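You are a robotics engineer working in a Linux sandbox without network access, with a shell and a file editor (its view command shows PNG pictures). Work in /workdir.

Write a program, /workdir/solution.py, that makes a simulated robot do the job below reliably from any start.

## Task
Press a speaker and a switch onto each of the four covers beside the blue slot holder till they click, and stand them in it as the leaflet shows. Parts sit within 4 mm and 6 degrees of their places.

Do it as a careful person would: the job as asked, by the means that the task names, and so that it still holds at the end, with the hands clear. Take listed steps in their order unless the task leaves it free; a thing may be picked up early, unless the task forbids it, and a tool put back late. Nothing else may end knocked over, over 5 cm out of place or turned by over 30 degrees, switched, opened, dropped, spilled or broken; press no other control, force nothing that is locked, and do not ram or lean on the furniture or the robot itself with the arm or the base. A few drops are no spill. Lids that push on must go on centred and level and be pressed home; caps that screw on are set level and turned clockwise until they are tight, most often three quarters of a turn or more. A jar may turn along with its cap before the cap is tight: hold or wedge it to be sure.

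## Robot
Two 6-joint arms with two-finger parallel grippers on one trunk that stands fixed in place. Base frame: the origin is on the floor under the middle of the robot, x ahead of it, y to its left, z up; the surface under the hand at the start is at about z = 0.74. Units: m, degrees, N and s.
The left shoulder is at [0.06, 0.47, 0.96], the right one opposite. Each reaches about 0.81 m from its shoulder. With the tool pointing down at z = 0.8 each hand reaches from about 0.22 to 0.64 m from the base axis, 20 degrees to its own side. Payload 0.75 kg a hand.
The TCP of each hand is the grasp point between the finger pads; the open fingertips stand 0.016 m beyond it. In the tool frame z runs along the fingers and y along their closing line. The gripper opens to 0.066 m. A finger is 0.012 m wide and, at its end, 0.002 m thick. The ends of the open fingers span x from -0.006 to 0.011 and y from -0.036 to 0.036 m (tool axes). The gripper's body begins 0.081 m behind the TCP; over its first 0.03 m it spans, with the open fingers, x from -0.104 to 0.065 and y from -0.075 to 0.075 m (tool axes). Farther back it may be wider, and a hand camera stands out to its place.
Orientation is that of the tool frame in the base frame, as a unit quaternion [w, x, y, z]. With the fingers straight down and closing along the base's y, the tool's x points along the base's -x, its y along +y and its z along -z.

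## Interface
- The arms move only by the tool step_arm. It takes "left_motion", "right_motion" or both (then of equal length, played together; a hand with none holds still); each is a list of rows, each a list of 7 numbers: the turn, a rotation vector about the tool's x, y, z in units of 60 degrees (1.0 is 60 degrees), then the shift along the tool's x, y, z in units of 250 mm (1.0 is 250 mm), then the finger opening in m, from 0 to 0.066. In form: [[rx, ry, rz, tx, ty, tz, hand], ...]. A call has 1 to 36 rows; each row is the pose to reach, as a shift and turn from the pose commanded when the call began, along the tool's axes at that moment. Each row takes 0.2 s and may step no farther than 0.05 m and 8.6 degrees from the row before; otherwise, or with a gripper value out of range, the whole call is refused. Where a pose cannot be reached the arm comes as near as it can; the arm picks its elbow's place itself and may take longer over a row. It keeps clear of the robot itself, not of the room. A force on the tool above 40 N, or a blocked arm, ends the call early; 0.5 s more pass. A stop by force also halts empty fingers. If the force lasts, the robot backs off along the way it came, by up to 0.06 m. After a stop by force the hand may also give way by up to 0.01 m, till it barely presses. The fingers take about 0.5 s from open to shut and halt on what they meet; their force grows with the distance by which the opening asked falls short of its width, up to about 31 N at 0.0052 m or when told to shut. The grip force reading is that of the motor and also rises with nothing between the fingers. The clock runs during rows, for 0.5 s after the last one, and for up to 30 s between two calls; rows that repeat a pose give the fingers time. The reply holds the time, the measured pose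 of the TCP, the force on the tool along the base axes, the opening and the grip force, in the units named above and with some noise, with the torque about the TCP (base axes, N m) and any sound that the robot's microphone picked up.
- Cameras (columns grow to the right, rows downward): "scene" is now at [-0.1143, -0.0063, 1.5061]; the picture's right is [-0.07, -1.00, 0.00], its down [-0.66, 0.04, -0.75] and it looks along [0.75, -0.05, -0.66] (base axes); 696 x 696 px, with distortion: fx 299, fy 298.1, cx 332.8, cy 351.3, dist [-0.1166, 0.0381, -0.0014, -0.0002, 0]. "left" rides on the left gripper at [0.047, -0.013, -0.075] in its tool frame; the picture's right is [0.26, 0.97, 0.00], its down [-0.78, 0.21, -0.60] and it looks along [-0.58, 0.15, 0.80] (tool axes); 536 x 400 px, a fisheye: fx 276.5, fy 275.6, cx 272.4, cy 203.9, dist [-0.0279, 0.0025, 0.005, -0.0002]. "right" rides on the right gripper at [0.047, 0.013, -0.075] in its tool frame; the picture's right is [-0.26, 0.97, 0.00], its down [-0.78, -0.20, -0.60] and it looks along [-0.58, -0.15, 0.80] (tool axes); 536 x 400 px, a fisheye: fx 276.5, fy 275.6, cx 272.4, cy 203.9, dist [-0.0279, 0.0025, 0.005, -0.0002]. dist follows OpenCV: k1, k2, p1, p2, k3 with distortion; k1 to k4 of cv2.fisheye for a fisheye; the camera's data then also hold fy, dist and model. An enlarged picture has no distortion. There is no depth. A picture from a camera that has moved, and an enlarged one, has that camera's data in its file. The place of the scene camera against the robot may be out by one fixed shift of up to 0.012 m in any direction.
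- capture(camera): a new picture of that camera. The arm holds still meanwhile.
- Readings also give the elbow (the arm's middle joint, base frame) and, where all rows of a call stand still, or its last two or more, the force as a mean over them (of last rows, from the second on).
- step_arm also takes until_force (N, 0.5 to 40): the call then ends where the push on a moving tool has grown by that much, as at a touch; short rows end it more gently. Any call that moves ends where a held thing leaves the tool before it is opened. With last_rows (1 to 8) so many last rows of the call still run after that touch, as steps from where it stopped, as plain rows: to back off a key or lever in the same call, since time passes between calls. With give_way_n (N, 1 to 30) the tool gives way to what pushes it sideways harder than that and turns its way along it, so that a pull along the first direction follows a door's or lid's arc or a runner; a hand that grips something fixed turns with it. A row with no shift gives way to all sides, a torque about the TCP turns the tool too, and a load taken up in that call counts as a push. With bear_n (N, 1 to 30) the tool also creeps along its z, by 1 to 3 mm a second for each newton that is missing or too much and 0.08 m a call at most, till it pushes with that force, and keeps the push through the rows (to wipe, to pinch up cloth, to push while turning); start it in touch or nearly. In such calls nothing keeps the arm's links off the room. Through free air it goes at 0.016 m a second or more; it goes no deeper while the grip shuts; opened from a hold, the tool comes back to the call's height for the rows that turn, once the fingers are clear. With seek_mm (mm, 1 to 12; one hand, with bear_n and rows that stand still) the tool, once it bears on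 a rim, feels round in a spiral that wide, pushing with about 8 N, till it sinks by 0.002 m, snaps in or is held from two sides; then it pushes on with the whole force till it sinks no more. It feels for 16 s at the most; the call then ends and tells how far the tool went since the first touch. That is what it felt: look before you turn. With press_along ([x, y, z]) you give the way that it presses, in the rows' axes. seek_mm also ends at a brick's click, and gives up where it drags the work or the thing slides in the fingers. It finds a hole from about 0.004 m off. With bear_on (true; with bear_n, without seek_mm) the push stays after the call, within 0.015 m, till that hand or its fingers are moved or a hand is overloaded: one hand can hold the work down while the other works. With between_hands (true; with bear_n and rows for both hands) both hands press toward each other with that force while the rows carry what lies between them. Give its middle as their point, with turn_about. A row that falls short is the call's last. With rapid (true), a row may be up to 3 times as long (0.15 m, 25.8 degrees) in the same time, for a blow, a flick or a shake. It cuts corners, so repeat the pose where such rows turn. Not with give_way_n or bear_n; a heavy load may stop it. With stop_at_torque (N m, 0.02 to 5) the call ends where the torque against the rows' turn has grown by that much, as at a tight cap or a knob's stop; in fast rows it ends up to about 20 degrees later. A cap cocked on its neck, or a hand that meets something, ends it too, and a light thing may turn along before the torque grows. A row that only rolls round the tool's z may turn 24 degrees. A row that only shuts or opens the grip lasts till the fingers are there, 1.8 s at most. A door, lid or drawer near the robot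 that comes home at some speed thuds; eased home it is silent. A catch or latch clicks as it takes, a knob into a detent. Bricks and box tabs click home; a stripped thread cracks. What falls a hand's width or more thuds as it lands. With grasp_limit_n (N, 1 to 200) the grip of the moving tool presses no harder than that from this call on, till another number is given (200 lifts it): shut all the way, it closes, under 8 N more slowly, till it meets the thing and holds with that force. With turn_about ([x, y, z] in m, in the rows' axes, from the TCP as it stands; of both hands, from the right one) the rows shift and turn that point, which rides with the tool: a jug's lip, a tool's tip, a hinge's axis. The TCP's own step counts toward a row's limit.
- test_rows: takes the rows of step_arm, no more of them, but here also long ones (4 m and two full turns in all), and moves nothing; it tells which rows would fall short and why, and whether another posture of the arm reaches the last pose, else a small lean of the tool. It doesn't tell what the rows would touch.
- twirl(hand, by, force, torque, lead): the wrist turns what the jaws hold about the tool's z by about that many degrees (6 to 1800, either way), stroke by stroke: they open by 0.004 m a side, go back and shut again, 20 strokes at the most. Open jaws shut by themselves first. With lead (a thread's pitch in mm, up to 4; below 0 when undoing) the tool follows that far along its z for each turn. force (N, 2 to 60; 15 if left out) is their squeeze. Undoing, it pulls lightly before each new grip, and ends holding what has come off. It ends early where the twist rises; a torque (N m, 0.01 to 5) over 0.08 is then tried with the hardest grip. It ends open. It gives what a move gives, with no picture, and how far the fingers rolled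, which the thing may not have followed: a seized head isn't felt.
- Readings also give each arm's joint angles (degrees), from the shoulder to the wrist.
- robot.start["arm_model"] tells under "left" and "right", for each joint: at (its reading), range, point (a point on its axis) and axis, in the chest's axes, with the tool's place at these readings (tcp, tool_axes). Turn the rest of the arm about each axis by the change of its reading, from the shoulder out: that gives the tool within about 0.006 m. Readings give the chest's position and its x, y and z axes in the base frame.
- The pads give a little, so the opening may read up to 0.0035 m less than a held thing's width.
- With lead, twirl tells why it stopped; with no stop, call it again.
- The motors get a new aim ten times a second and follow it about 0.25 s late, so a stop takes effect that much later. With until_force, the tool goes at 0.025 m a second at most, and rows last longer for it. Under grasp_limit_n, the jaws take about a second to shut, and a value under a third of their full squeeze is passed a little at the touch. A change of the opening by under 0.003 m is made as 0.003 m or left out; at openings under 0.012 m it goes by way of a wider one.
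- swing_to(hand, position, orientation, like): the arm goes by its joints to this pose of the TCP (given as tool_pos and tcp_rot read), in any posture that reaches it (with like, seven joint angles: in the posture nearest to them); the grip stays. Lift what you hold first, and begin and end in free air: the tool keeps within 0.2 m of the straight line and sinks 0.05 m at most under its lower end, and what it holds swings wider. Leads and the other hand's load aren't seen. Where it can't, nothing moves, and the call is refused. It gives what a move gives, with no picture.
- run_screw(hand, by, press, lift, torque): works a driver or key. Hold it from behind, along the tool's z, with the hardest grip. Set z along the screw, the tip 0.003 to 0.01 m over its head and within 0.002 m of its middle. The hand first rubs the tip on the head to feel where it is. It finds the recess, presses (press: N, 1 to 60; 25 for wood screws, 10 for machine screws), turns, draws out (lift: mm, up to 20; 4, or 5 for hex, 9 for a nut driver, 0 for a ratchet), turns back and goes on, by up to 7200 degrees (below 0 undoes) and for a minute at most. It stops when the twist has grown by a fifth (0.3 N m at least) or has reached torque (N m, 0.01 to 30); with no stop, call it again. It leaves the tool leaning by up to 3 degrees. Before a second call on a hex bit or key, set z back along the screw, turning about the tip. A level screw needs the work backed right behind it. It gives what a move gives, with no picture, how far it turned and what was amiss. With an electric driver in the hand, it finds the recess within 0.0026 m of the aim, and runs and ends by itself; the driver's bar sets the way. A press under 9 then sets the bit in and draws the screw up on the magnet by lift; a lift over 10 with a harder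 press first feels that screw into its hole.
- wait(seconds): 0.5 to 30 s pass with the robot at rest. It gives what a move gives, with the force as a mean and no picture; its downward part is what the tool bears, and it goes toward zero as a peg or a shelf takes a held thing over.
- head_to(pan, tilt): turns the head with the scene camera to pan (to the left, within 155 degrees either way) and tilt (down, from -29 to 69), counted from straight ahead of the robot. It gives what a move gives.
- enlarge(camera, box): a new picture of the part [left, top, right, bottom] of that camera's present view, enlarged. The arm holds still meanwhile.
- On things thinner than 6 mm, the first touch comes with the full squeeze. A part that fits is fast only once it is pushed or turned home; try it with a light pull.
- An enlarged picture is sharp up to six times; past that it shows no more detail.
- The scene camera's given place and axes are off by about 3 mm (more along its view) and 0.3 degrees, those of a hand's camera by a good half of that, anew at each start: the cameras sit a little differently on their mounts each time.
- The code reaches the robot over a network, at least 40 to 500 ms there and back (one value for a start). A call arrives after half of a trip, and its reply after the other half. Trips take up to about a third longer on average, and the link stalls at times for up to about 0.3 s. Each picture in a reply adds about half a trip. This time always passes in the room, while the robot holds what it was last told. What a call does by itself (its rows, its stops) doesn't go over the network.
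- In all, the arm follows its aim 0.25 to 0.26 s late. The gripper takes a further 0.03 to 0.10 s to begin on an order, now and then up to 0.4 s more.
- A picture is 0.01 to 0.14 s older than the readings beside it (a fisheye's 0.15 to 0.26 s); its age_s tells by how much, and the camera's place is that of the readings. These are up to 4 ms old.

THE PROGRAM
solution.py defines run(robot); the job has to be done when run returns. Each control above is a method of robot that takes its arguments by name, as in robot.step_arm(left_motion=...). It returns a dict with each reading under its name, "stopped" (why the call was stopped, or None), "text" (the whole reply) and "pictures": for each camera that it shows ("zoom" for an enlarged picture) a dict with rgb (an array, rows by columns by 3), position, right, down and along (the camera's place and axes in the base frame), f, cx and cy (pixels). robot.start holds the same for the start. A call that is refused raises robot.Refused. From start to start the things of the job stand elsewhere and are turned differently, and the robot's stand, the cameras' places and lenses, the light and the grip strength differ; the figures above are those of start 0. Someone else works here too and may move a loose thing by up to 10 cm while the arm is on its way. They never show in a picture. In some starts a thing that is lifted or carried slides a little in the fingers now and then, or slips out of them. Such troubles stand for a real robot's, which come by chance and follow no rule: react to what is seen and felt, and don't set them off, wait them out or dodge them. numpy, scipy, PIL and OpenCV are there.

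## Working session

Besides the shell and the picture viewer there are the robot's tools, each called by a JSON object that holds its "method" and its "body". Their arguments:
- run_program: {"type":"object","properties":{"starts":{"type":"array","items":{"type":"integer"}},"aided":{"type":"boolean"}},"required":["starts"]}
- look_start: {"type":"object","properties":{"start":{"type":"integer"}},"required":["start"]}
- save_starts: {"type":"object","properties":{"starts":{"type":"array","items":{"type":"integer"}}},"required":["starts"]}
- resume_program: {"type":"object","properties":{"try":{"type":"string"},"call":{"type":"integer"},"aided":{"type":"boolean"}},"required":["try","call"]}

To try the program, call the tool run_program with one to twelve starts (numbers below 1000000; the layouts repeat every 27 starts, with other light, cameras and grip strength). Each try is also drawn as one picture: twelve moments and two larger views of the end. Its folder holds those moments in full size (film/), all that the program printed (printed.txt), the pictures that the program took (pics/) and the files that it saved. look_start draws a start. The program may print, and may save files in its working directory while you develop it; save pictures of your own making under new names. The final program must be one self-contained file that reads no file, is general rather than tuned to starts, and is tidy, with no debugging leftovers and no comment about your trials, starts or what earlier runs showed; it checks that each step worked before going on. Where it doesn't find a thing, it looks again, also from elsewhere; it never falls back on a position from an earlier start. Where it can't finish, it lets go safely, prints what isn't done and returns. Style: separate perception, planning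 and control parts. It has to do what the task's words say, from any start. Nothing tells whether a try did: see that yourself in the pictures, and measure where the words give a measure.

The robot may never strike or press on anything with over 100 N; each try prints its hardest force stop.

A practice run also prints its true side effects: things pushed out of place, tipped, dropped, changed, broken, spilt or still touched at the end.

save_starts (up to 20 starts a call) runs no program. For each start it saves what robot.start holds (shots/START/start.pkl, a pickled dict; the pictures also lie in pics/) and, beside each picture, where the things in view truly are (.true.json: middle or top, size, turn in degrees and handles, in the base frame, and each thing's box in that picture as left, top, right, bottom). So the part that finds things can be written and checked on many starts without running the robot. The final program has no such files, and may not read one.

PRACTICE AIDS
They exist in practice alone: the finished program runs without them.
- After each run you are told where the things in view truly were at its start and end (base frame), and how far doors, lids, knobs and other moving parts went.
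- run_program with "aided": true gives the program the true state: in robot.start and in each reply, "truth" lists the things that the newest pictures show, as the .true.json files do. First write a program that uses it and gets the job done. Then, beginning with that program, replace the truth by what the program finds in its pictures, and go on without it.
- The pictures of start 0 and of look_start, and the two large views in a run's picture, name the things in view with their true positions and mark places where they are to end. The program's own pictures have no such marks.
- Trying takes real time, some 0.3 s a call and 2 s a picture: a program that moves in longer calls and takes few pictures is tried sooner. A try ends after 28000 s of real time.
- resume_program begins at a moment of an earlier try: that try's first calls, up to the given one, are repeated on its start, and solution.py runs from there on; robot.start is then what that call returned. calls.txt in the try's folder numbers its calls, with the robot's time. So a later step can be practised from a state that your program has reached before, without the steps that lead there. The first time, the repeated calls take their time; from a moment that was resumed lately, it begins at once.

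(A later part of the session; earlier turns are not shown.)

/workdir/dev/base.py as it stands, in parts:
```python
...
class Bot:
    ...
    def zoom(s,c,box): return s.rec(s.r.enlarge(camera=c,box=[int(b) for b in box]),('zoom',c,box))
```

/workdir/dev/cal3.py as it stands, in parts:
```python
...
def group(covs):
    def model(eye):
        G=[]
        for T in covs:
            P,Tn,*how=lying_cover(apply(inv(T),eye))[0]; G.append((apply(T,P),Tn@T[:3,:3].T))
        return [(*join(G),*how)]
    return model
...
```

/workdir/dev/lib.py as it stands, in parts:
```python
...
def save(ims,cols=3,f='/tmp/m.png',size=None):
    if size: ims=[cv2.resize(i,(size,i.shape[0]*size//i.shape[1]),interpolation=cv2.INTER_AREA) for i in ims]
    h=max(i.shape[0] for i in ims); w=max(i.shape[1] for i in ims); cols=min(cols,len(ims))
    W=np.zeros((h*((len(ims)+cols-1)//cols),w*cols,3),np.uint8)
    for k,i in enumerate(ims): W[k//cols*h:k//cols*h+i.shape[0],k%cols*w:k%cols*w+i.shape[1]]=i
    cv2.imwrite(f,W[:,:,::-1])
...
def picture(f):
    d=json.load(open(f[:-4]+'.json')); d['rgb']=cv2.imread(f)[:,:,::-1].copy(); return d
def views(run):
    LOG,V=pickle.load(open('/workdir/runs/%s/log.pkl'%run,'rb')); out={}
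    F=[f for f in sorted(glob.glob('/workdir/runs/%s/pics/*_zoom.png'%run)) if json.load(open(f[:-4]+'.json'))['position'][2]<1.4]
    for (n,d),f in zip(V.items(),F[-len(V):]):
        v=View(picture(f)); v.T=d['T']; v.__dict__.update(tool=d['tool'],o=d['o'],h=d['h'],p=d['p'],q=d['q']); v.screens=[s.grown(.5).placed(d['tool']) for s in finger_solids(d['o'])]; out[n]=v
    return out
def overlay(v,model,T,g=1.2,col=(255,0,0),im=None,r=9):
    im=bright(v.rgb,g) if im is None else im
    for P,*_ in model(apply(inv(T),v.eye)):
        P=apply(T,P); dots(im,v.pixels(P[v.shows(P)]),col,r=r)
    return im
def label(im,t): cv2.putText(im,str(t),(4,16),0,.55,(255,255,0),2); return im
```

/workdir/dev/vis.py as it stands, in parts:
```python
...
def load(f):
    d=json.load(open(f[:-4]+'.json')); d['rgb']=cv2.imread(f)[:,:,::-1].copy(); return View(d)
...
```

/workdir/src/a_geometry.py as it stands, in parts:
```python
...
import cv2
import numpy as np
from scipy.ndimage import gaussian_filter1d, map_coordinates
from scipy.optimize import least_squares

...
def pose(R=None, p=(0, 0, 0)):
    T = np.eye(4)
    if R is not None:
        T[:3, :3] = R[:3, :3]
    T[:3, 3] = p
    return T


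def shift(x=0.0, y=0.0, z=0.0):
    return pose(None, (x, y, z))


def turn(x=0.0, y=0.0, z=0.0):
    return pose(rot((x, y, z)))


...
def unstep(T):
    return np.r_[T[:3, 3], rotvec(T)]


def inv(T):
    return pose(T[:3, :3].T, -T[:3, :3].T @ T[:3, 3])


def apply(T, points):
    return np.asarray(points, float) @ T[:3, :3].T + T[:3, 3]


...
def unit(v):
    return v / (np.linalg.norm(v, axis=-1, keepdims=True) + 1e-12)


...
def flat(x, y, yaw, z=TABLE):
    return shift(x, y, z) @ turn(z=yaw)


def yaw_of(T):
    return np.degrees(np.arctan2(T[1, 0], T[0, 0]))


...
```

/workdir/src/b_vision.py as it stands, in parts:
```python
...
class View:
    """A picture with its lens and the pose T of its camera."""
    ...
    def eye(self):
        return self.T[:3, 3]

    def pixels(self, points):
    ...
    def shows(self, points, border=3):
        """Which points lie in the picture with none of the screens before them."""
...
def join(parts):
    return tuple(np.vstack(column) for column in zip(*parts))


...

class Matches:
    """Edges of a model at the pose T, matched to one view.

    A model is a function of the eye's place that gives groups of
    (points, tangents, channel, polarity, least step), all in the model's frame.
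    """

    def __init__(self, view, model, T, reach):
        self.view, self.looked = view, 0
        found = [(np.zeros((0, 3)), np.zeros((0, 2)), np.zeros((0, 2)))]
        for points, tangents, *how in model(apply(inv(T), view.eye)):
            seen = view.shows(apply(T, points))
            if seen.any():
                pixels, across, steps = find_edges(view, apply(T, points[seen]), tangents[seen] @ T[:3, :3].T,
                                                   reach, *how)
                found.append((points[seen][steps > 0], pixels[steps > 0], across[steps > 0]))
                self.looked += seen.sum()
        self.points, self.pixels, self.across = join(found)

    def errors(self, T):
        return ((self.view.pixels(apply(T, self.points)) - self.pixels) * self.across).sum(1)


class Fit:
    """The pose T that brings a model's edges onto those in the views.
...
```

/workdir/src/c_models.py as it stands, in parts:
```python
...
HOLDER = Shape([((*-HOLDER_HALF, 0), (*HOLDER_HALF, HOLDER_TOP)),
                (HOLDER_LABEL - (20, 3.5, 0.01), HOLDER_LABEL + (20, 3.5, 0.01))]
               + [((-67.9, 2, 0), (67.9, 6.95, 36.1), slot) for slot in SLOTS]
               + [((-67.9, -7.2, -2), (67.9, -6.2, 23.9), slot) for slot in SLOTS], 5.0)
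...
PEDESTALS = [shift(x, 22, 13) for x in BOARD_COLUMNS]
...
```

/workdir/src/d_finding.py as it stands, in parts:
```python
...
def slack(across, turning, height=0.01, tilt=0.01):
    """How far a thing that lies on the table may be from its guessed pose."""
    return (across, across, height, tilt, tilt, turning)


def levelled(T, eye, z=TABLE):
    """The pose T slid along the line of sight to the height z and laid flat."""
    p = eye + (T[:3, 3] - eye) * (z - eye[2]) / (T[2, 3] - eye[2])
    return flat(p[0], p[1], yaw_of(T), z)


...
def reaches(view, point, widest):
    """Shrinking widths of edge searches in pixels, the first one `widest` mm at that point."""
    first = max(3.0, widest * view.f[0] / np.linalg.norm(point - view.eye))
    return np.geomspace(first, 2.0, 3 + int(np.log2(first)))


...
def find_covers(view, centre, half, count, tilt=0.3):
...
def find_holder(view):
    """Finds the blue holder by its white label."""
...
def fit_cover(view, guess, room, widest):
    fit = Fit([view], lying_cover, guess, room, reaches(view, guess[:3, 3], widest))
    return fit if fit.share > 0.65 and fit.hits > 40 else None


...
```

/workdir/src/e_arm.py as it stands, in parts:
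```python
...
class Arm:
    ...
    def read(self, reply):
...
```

```bash
cd /workdir && ls runs/010_start0/pics runs/006_start0/pics | head -120; cat shots/0/pics/000_scene.true.json | head -c 2500; cat dev/tv.py dev/t_survey.py dev/mont.py
```

```text
runs/006_start0/pics:
000_left.json
000_left.png
000_right.json
000_right.png
000_scene.json
000_scene.png
005_right.json
005_right.png
006_zoom.json
006_zoom.png
007_zoom.json
007_zoom.png
010_right.json
010_right.png
011_zoom.json
011_zoom.png
012_zoom.json
012_zoom.png
016_right.json
016_right.png
017_zoom.json
017_zoom.png
018_zoom.json
018_zoom.png
021_right.json
021_right.png
022_zoom.json
022_zoom.png
024_zoom.json
024_zoom.png
028_right.json
028_right.png
029_zoom.json
029_zoom.png
030_zoom.json
030_zoom.png
033_right.json
033_right.png
034_zoom.json
034_zoom.png
035_zoom.json
035_zoom.png
039_right.json
039_right.png
040_zoom.json
040_zoom.png
041_zoom.json
041_zoom.png
044_right.json
044_right.png
045_zoom.json
045_zoom.png
047_zoom.json
047_zoom.png

runs/010_start0/pics:
000_left.json
000_left.png
000_right.json
000_right.png
000_scene.json
000_scene.png
004_scene.json
004_scene.png
005_zoom.json
005_zoom.png
006_zoom.json
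006_zoom.png
007_zoom.json
007_zoom.png
{"time_s": 0.0, "things": [{"name": "bare safe cover", "centre": [0.399, -0.056, 0.749], "size": [0.125, 0.15, 0.018], "yaw": -87.0, "tilt": 0, "foot_top_z": [0.74, 0.759], "box": [320, 404, 368, 451]}, {"name": "bare safe cover", "centre": [0.402, -0.232, 0.749], "size": [0.125, 0.15, 0.018], "yaw": -159.0, "tilt": 0, "foot_top_z": [0.74, 0.759], "box": [370, 399, 431, 448]}, {"name": "bare safe cover", "centre": [0.603, -0.055, 0.749], "size": [0.125, 0.15, 0.018], "yaw": -84.0, "tilt": 0, "foot_top_z": [0.74, 0.759], "box": [317, 360, 359, 396]}, {"name": "bare safe cover", "centre": [0.626, -0.212, 0.749], "size": [0.125, 0.15, 0.018], "yaw": -93.0, "tilt": 0, "foot_top_z": [0.74, 0.759], "box": [361, 354, 401, 387]}, {"name": "green safe speaker", "centre": [0.4, 0.172, 0.756], "size": [0.023, 0.023, 0.006], "yaw": -90.0, "tilt": 0, "foot_top_z": [0.753, 0.759], "box": [262, 425, 270, 432]}, {"name": "silver power switch", "centre": [0.307, 0.181, 0.743], "size": [0.007, 0.027, 0.015], "yaw": -80.0, "tilt": 90, "foot_top_z": [0.74, 0.747], "box": [258, 454, 264, 462]}, {"name": "green safe speaker", "centre": [0.4, 0.136, 0.756], "size": [0.023, 0.023, 0.006], "yaw": -90.0, "tilt": 0, "foot_top_z": [0.753, 0.759], "box": [275, 425, 283, 432]}, {"name": "silver power switch", "centre": [0.302, 0.112, 0.743], "size": [0.007, 0.027, 0.015], "yaw": 73.0, "tilt": 90, "foot_top_z": [0.74, 0.747], "box": [283, 455, 289, 464]}, {"name": "green safe speaker", "centre": [0.4, 0.1, 0.756], "size": [0.023, 0.023, 0.006], "yaw": -90.0, "tilt": 0, "foot_top_z": [0.753, 0.759], "box": [286, 424, 295, 431]}, {"name": "silver power switch", "centre": [0.302, 0.053, 0.743], "size": [0.007, 0.027, 0.015], "yaw": 77.0, "tilt": 90, "foot_top_z": [0.74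, 0.747], "box": [304, 453, 309, 462]}, {"name": "green safe speaker", "centre": [0.4, 0.064, 0.756], "size": [0.023, 0.023, 0.006], "yaw": -90.0, "tilt": 0, "foot_top_z": [0.753, 0.759], "box": [299, 423, 306, 430]}, {"name": "silver power switch", "centre": [0.358, 0.064, 0.757], "size": [0.007, 0.027, 0.015], "yaw": -90.0, "tilt": 0, "foot_top_z": [0.75, 0.764]}, {"name": "white parts board", "centre": [0.378, 0.118, 0.747], "size": [0.144, 0.086, 0.014], "yaw": -90.0, "tilt": 0, "foot_top_z": [0.74, 0.754], "box": [259, 422, 309, 451]}, {"name": "grey tray", "centre": [0.415, 0.305, 0.751], "size": [0.175, 0.175, 0.022], "yaw": -90.0, "tilt": 0, "foot_top_z": [0.74, 0.762], "box": [185, 400, 256, 457]}]}exec(open('/workdir/dev/lib.py').read())
_f='/workdir/dev/tv.pkl'
if not os.path.exists(_f):
    out=pickle.load(open('dev/cal3.pkl','rb')); CAL={}
    for h in SIDES:
        D=[(Chain(am[h],[0,0,.96]),[s for s in S if s['h']==h]) for am,S in out.values()]
        M0=np.mean([inv(s['Tr'])@s['Tv'] for K,S in D for s in S],0); M0=pose(square_up(M0[:3,:3]),M0[:3,3])
        def f(x):
            return np.array([unstep(inv(s['T'][0])@step(x[6:12])@K.forward(s['q']+x[:6])@step(x[12+6*k:18+6*k])@M0)*[1,1,1,4,4,4] for k,(K,S) in enumerate(D) for s in S])
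        x=least_squares(lambda x:np.r_[f(x).ravel(),x/np.r_[[3]*6,[10]*3,[1]*3,[3]*3,[.2]*3,[3]*3,[.2]*3]*.6],np.zeros(24),loss='soft_l1').x
        CAL[h]=(D[0][0].__dict__,x,M0,D[0][1][0]['q']); print(h,x.reshape(4,6))
    pickle.dump(CAL,open(_f,'wb'))
CAL=pickle.load(open(_f,'rb'))
def trueview(f,h,k=None):
    d,x,M0,q0=CAL[h]; K=Chain.__new__(Chain); K.__dict__=d; v=View(picture(f)); T=v.T@inv(M0)
    q=K.inverse(T,q0); m=x[12+6*k:18+6*k] if k is not None else (x[12:18]+x[18:])/2
    v.T=step(x[6:12])@K.forward(q+x[:6])@step(m)@M0; return v
def grid(v,T,x0,x1,y0,y1,s,every=5,g=1.3):
    xs=np.arange(x0,x1,1/s); ys=np.arange(y1,y0,-1/s); im=bright(v.rectified(T,xs,ys),g); ov=im.copy()
    for x in np.arange(np.ceil(x0/every)*every,x1,every): u=int(round((x-x0)*s)); cv2.line(ov,(u,0),(u,len(ys)),(255,255,0),1); cv2.putText(im,'%g'%x,(u+2,10),0,.35,(255,255,255))
    for y in np.arange(np.ceil(y0/every)*every,y1,every): u=int(round((y1-y)*s)); cv2.line(ov,(0,u),(len(xs),u),(255,255,0),1); cv2.putText(im,'%g'%y,(2,u-2),0,.35,(255,255,255))
    return cv2.addWeighted(im,.75,ov,.25,0)
exec(open('dev/lib.py').read())
ims=[]
for s in range(10):
    F=sorted(glob.glob(f'runs/010_start{s}/pics/*zoom.png')); V=[View(picture(f)) for f in F]
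    tr=json.load(open(f'shots/{s}/pics/000_scene.true.json'))['things']; t=time.time()
    C=find_covers(V[0],(490,-150),330,6); H=find_holder(V[2]); B=find_board(V[1],(350,120),220); t=time.time()-t
    def err(f,name):
        c=min([x for x in tr if name in x['name']],key=lambda x:np.hypot(*(1000*np.array(x['centre'][:2])-f.T[:2,3])))
        return '(%.1f %.1f %.1f|%.2f)'%(*(f.T[:2,3]-1000*np.array(c['centre'][:2])),wrap(yaw_of(f.T)-c['yaw']),f.share)
    print(s,'%.1fs'%t,*[err(c,'cover') for c in C],'B',B and err(B,'board'),'H',H and (H.T[:2,3].round(1),round(yaw_of(H.T),1),round(H.share,2)))
    if s in(1,6,8):
        for v,f,m in((V[2],H,HOLDER),(V[1],B,BOARD)): ims.append(dots(v.rgb.astype(np.uint8),v.pixels(apply(f.T,m(apply(inv(f.T),v.eye))[0][0])),r=8))
save(ims[::2]+ims[1::2],3,size=520)
import sys
from PIL import Image, ImageDraw
def mont(files,out,cols=3,size=None):
    ims=[Image.open(f).convert('RGB') for f in files]
    if size: ims=[i.resize((size,int(size*i.height/i.width)),Image.LANCZOS) for i in ims]
    w=max(i.width for i in ims); h=max(i.height for i in ims)
    cols=min(cols,len(ims))
    W=Image.new('RGB',(cols*w,((len(ims)+cols-1)//cols)*h))
    for k,i in enumerate(ims):
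        W.paste(i,((k%cols)*w,(k//cols)*h)); ImageDraw.Draw(W).text(((k%cols)*w+3,(k//cols)*h+3),files[k].split('/')[-1],fill=(255,255,0))
    W.save(out)
if __name__=='__main__':
    mont(sys.argv[3:],'/tmp/m.png',int(sys.argv[1]),int(sys.argv[2]) or None)
```

```bash
cd /workdir && python3 dev/mont.py 4 400 $(for s in 0 1 2 3 4 5 6 7; do echo runs/010_start$s/pics/006_zoom.png; done); for s in $(seq 0 19); do python3 -c "
import json
t=json.load(open('shots/$s/pics/000_scene.true.json'))['things']
b=[x for x in t if 'board' in x['name']]
print($s,'B',b and [round(1000*a) for a in b[0]['centre'][:2]],'SW',[(round(1000*x['centre'][0]),round(1000*x['centre'][1]),round(1000*x['centre'][2])-740,int(x['yaw']),x['tilt']) for x in t if 'switch' in x['name']],'C',[(round(1000*x['centre'][0]),round(1000*x['centre'][1]),int(x['yaw'])) for x in t if 'cover' in x['name']])
"; done
```

```text
0 B [378, 118] SW [(307, 181, 3, -80, 90), (302, 112, 3, 73, 90), (302, 53, 3, 77, 90), (358, 64, 17, -90, 0)] C [(399, -56, -87), (402, -232, -159), (603, -55, -84), (626, -212, -93)]
1 B [385, 111] SW [(332, 141, 7, -150, 138), (297, 98, 3, -163, 90), (337, -14, 3, -168, 90), (369, 56, 17, -86, 0)] C [(417, -116, -85), (413, -292, -70), (599, -71, -10), (643, -284, -44)]
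2 B [377, 115] SW [(311, 180, 3, -82, 90), (357, 133, 17, -91, 0), (300, 56, 3, 90, 90), (318, 111, 3, 51, 90)] C [(394, -43, -89), (387, -255, -165), (572, -51, -87), (587, -210, 0)]
3 B [391, 221] SW [(362, 286, 9, 83, 90), (310, 250, 3, 16, 90), (310, 144, 3, 17, 90), (305, 200, 3, 156, 90)] C [(398, 41, -95), (405, -115, -90), (604, 40, -92), (585, -115, -90)]
4 B [347, 49] SW [(254, 133, 3, -35, 90), (290, 142, 3, -130, 90), (265, 36, 3, -163, 90), (320, 44, 9, -92, 90)] C [(355, -110, -90), (367, -264, -176), (598, -97, -7), (553, -299, -27)]
5 B [380, 112] SW [(361, 166, 17, -92, 0), (301, 211, 3, 30, 90), (331, 97, 7, -170, 134), (305, 49, 3, -52, 90)] C [(385, -58, -85), (393, -211, -93), (599, -56, -93), (594, -210, -93)]
6 B [342, 163] SW [(299, 205, 9, 175, 90), (252, 284, 3, -168, 90), (311, 96, 12, -81, 126), (258, 100, 3, 21, 90)] C [(344, -6, -93), (332, -153, -88), (541, -26, -129), (563, -238, 68)]
7 B [334, 147] SW [(266, 238, 3, 116, 90), (263, 194, 3, -68, 90), (268, 118, 3, -101, 90), (322, 113, 9, 26, 90)] C [(355, -10, -90), (341, -160, -90), (564, -14, -93), (565, -223, 123)]
8 B [332, 154] SW [(317, 232, 8, 87, 86), (287, 185, 7, 177, 127), (314, 112, 10, 111, 72), (253, 87, 3, 131, 90)] C [(343, -14, -95), (355, -165, -90), (543, -31, -99), (533, -248, -73)]
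9 B [390, 55] SW [(351, 125, 7, 172, 67), (373, 75, 17, -98, 0), (304, 29, 3, -98, 90), (363, 4, 17, -98, 0)] C [(411, -111, -89), (405, -265, -90), (623, -145, -88), (601, -343, 81)]
10 B [377, 215] SW [(321, 285, 3, -38, 90), (325, 244, 7, 106, 137), (319, 195, 3, 82, 90), (351, 127, 3, 88, 90)] C [(410, 35, -94), (405, -115, -90), (622, 35, -57), (637, -154, 84)]
11 B [391, 127] SW [(370, 147, 15, -4, 102), (304, 72, 3, -55, 90), (370, 110, 17, -92, 0), (374, 52, 8, -92, 121)] C [(429, -48, -93), (379, -234, 3), (625, -70, -46), (597, -275, -127)]
12 B [390, 125] SW [(315, 159, 3, -14, 90), (370, 142, 17, -88, 0), (317, 53, 3, -41, 90), (372, 70, 17, -88, 0)] C [(387, -60, -90), (415, -214, -92), (601, -64, -3), (607, -255, 150)]
13 B [337, 73] SW [(292, 122, 7, 174, 79), (259, 58, 3, -99, 90), (315, 57, 17, -96, 0), (312, 21, 17, -96, 0)] C [(347, -112, -98), (354, -348, -63), (562, -123, -86), (597, -324, -143)]
14 B [342, 43] SW [(322, 97, 17, -90, 0), (325, 32, 12, 144, 133), (265, 66, 3, 106, 90), (321, -11, 17, -90, 0)] C [(356, -132, -93), (420, -340, -39), (527, -107, -91), (625, -255, 90)]
15 B [383, 129] SW [(298, 164, 3, 111, 90), (292, 233, 3, -172, 90), (327, -11, 3, -72, 90), (361, 76, 17, -92, 0)] C [(448, -46, -90), (385, -210, -93), (609, -40, 4), (655, -230, -3)]
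16 B [347, 77] SW [(307, 107, 9, -177, 90), (250, 42, 3, 15, 90), (415, -23, 3, 77, 90), (305, 42, 9, 179, 90)] C [(365, -121, -86), (369, -307, -120), (535, -110, -90), (570, -262, 177)]
17 B [396, 99] SW [(378, 153, 17, -92, 0), (372, 90, 11, 41, 124), (319, 62, 3, -106, 90), (301, -36, 3, 67, 90)] C [(405, -60, -90), (408, -256, 164), (633, -69, -93), (619, -265, 143)]
18 B [340, 68] SW [(333, 102, 9, -157, 90), (255, 121, 3, -173, 90), (260, 63, 3, -179, 90), (272, -55, 3, -167, 90)] C [(415, -113, -87), (355, -265, -90), (614, -98, 179), (575, -283, 103)]
19 B [375, 160] SW [(357, 241, 4, 101, 69), (335, 190, 9, -132, 90), (355, 142, 17, -90, 0), (318, 102, 3, 97, 90)] C [(395, -7, -92), (397, -164, -91), (576, -36, -95), (575, -197, 98)]
```

View /tmp/m.png

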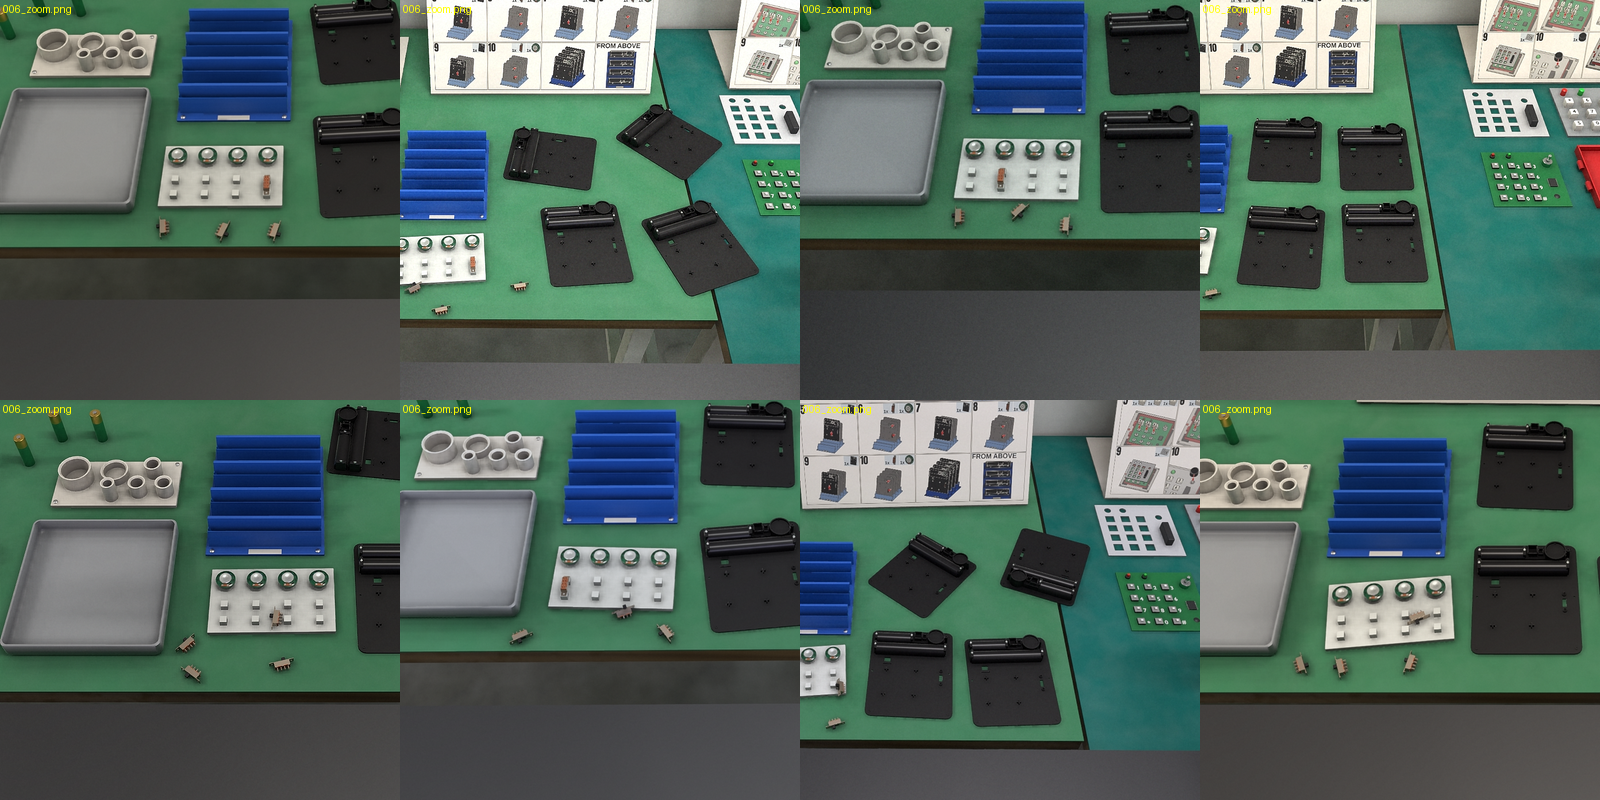

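```bash
cd /workdir && python3 - <<'E'
import re
p='src/b_vision.py'; s=open(p).read()
s=s.replace('''class Matches:
''','''class EdgeMap:
    """The directions of a view's edges, blurred to `grain` pixels, for sliding a model over them."""

    def __init__(self, view, grain, channel=colour, faint=3.0):
        self.view, self.grain = view, max(1.0, grain)
        image = channel(cv2.GaussianBlur(view.rgb, (0, 0), 0.5 * self.grain))
        image = cv2.resize(image, None, fx=1 / self.grain, fy=1 / self.grain, interpolation=cv2.INTER_LINEAR)
        gx, gy = (cv2.Sobel(image, cv2.CV_32F, *d, scale=0.125) for d in ((1, 0), (0, 1)))
        doubled = np.atleast_3d((gx + 1j * gy) ** 2).sum(-1)
        self.directions = np.complex64(doubled / (np.abs(doubled) + faint ** 2))

    def slide(self, model, T, reach):
        """Shifts the pose across the line of sight by up to `reach` mm to where the model's edges agree best.

        Gives the agreement (1 at the most) and that pose.
        """
        view = self.view
        points, tangents = join([group[:2] for group in model(apply(inv(T), view.eye))])
        points, tangents = apply(T, points), tangents @ T[:3, :3].T
        seen = view.shows(points)
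        if seen.sum() < 10:
            return 0.0, T
        uv = view.pixels(points[seen])
        along = unit(view.pixels(points[seen] + 0.05 * tangents[seen]) - uv) @ (1, 1j)
        scale = view.f[0] / self.grain / apply(inv(view.T), T[:3, 3])[2]
        n = int(np.ceil(reach * scale))
        windows = sliding_window_view(np.pad(self.directions, n + 1), (2 * n + 1, 2 * n + 1))
        u, v = np.int32((uv + 0.5) / self.grain + 1).T
        scores = -np.tensordot(np.complex64(along.conj() ** 2), windows[v, u], 1).real / len(u)
        row, column = np.unravel_index(scores.argmax(), scores.shape)
        return float(scores.max()), shift(*view.T[:3, :2] @ (column - n, row - n) / scale) @ T


class Matches:
''')
open(p,'w').write(s)
p='src/a_geometry.py'; s=open(p).read()
s=s.replace("import numpy as np\n","import numpy as np\nfrom numpy.lib.stride_tricks import sliding_window_view\n")
open(p,'w').write(s)
E
cat > dev/t2.py <<'E'
exec(open('dev/lib.py').read())
V=views('012_start0'); n,st,arms,start=pickle.load(open('runs/012_start0/cal.pkl','rb'))
ims=[]
for k in (20,22,24):
    v=V[k]; G=flat(552,109.5,-90); t=time.time()
    E=EdgeMap(v,1.5*v.f[0]/np.linalg.norm(v.eye-G[:3,3]),blueness,5)
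    s,T=max((E.slide(holder_outline,G@turn(z=a),25) for a in (-4,-2,0,2,4)),key=lambda x:x[0])
    room=slack(10,3,10,3)
    r=Fit([v],holder_outline,T,room,reaches(v,T[:3,3],5)); f=Fit([v],HOLDER,r.T,room,(2,2))
    print(k,round(s,2),r.share,f.share,unstep(inv(G)@f.T),time.time()-t)
    ims.append(label(overlay(v,HOLDER,f.T),k))
v=V[65]; S=st['board']@PEDESTALS[3]
E=EdgeMap(v,.4*v.f[0]/np.linalg.norm(v.eye-S[:3,3])); s,T=E.slide(speaker,S,14); T=levelled(T,v.eye,S[2,3])
f=Fit([v],speaker,T,slack(2,5,2,.3),reaches(v,T[:3,3],1.2)); print(s,f.share,unstep(inv(S)@f.T)); ims.append(overlay(v,speaker,f.T))
ims.append(overlay(V[39],lying_cover,st['covers'][3]))
save(ims,3,size=520)
E
python3 dev/t2.py
```

```text
20 0.67 0.7247706422018348 0.7398601398601399 [ 1.31 -2.78  1.76  0.15 -0.16  0.01] 0.08744549751281738
22 0.57 0.8586387434554974 0.7847328244274809 [ 3.53 -7.14  5.19 -0.4   0.07 -0.37] 0.07744836807250977
24 0.68 0.680365296803653 0.6079545454545454 [ 3.69 -6.64  7.14 -0.29 -0.2  -0.4 ] 0.08041024208068848Traceback (most recent call last):
  File "/workdir/dev/t2.py", line 13, in <module>
    E=EdgeMap(v,.4*v.f[0]/np.linalg.norm(v.eye-S[:3,3])); s,T=E.slide(speaker,S,14); T=levelled(T,v.eye,S[2,3])
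  File "/workdir/src/b_vision.py", line 169, in __init__
    gx, gy = (cv2.Sobel(image, cv2.CV_32F, *d, scale=0.125) for d in ((1, 0), (0, 1)))
    ^^^^^^
  File "/workdir/src/b_vision.py", line 169, in <genexpr>
    gx, gy = (cv2.Sobel(image, cv2.CV_32F, *d, scale=0.125) for d in ((1, 0), (0, 1)))
              ~~~~~~~~~^^^^^^^^^^^^^^^^^^^^^^^^^^^^^^^^^^^^
cv2.error: OpenCV(4.12.0) /io/opencv/modules/imgproc/src/filter.simd.hpp:3096: error: (-213:The function/feature is not implemented) Unsupported combination of buffer format (=22), and destination format (=21) in function 'getLinearColumnFilter'
```

View /tmp/m.png

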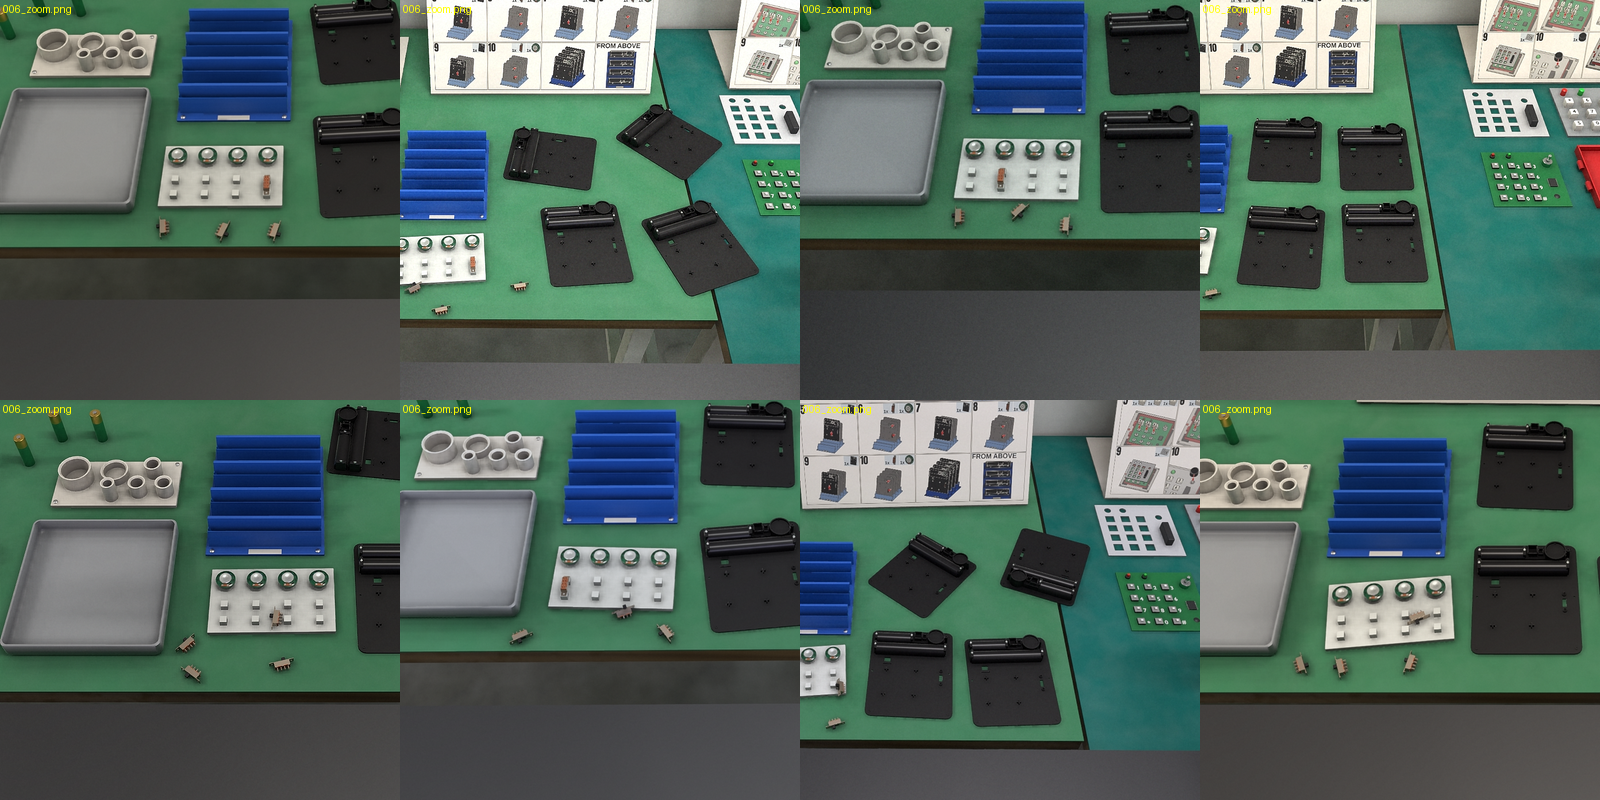

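```bash
cd /workdir && sed -i 's|image = channel(cv2.GaussianBlur(view.rgb, (0, 0), 0.5 \* self.grain))|image = np.float32(channel(cv2.GaussianBlur(view.rgb, (0, 0), 0.5 * self.grain)))|' src/b_vision.py && python3 dev/t2.py
```

```text
20 0.67 0.7247706422018348 0.7398601398601399 [ 1.31 -2.78  1.76  0.15 -0.16  0.01] 0.09962105751037598
22 0.57 0.8586387434554974 0.7847328244274809 [ 3.53 -7.14  5.19 -0.4   0.07 -0.37] 0.08482241630554199
24 0.68 0.680365296803653 0.6079545454545454 [ 3.69 -6.64  7.14 -0.29 -0.2  -0.4 ] 0.0905144214630127
0.8029361367225647 0.4864864864864865 [-4.36  4.53  0.35 -0.14  0.04 -0.51]
```

View /tmp/m.png

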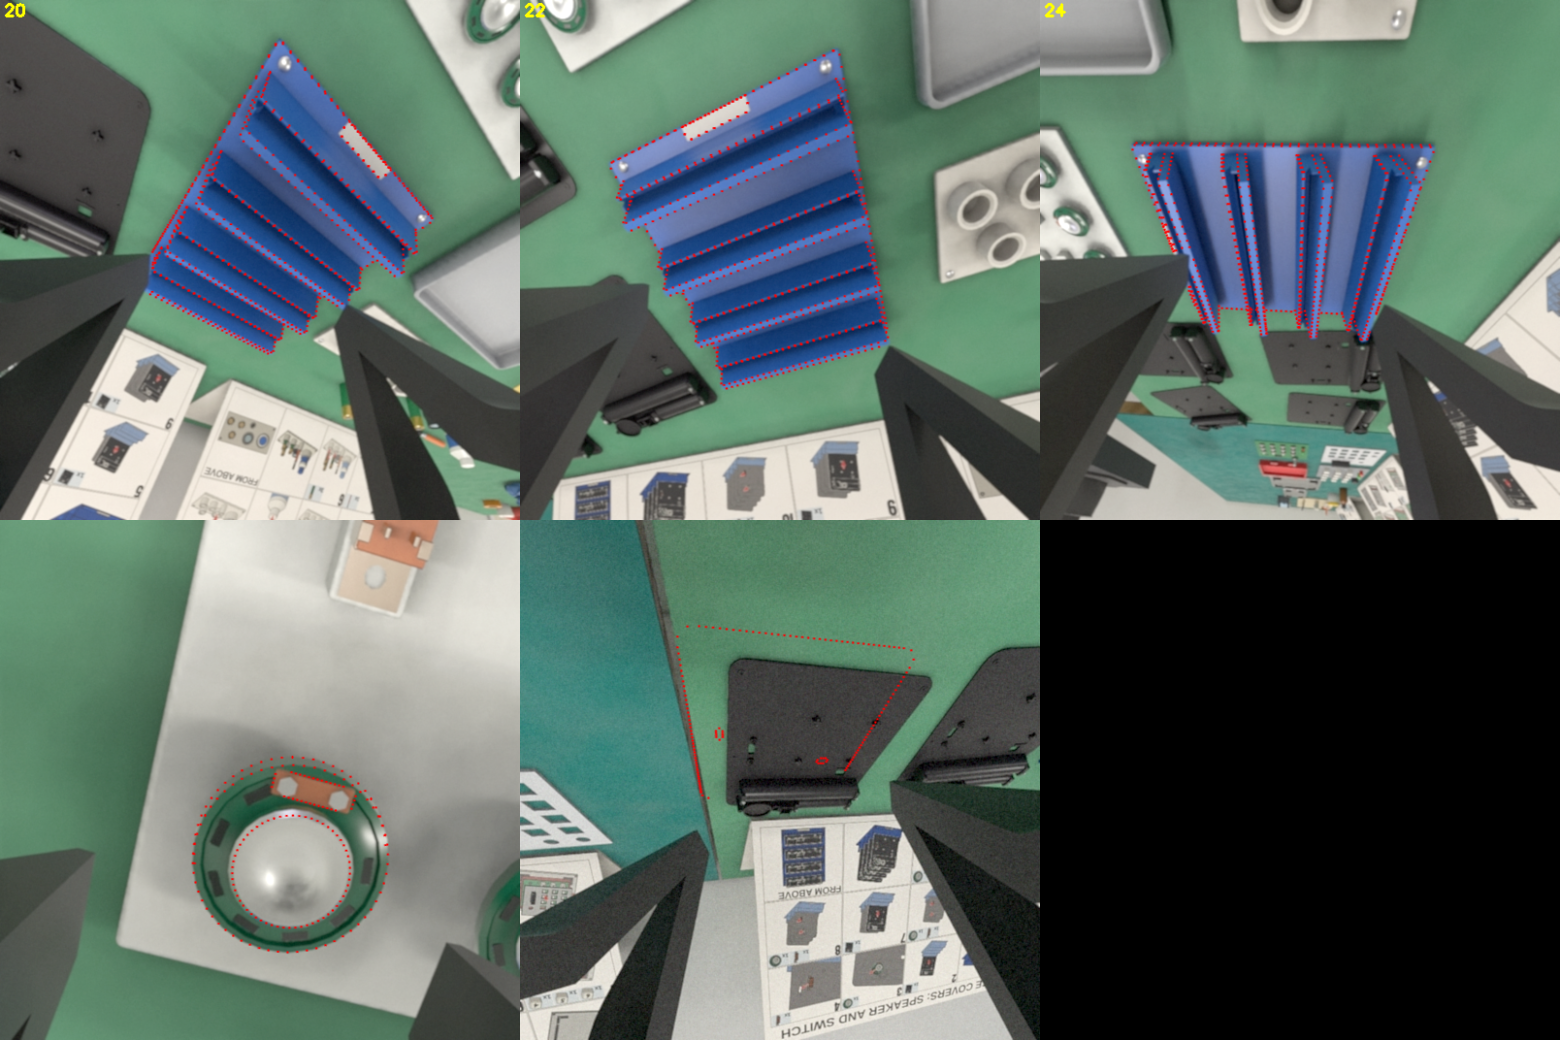

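```bash
cd /workdir && ls runs/012_start0; cat > dev/t3.py <<'E'
exec(open('dev/lib.py').read())
V=views('012_start0'); n,st,arms,start=pickle.load(open('runs/012_start0/cal.pkl','rb'))
for C in st['covers']: print(C[:3,3],yaw_of(C))
v=V[39]; G=flat(626,-212,-93)
E=EdgeMap(v,1.5*v.f[0]/np.linalg.norm(v.eye-G[:3,3]),greenness)
s,T=E.slide(lying_cover,G,40); f=fit_cover(v,T,slack(10,3,10,3),5); print(s,f.share,f.T[:3,3],yaw_of(f.T),unstep(inv(G)@f.T))
F=sorted(glob.glob('runs/012_start0/pics/*zoom.png')); S=[View(picture(f)) for f in F]; S=[s for s in S if s.eye[2]>1400]
for f in find_covers(S[1],(490,-150),330,6): print(f.T[:3,3],levelled(f.T,S[1].eye)[:3,3],yaw_of(f.T),f.share)
f=find_holder(S[0]); print(f.T[:3,3],levelled(f.T,S[0].eye)[:3,3],f.share); print(st['scene_shift'][:3,3],st['holder'][:3,3])
E
python3 dev/t3.py
```

```text
cal.pkl
calls.txt
fetched.pkl
film
film.png
hover.pkl
log.pkl
log.txt
pics
pressed.pkl
printed.txt
solution.py
[ 402.1  -234.49  740.  ] -159.0423406965114
[398.07 -58.8  740.  ] -86.57683116730749
[601.7  -57.27 740.  ] -84.06341201162824
[ 611.93 -236.84  740.  ] -91.65080004627619
0.8408865332603455 0.9642857142857143 [ 625.62 -215.34  741.19] -92.63378502866014 [ 3.36 -0.2   1.19  0.33  0.2   0.37]
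[ 403.24 -247.47  743.37] [ 405.62 -248.59  740.  ] -158.99450710482446 0.9928571428571429
[605.41 -70.64 740.87] [606.25 -70.72 740.  ] -83.98711470438022 1.0
[400.33 -71.79 741.27] [401.22 -71.91 740.  ] -86.50987453361529 1.0
[ 627.84 -227.87  742.87] [ 630.73 -228.74  740.  ] -92.53095429755238 0.9933333333333333
[551.54  94.49 744.35] [555.48  95.04 740.  ] 0.7547425474254743
[-6.47  8.93  0.  ] [553.14 107.11 740.  ]
```

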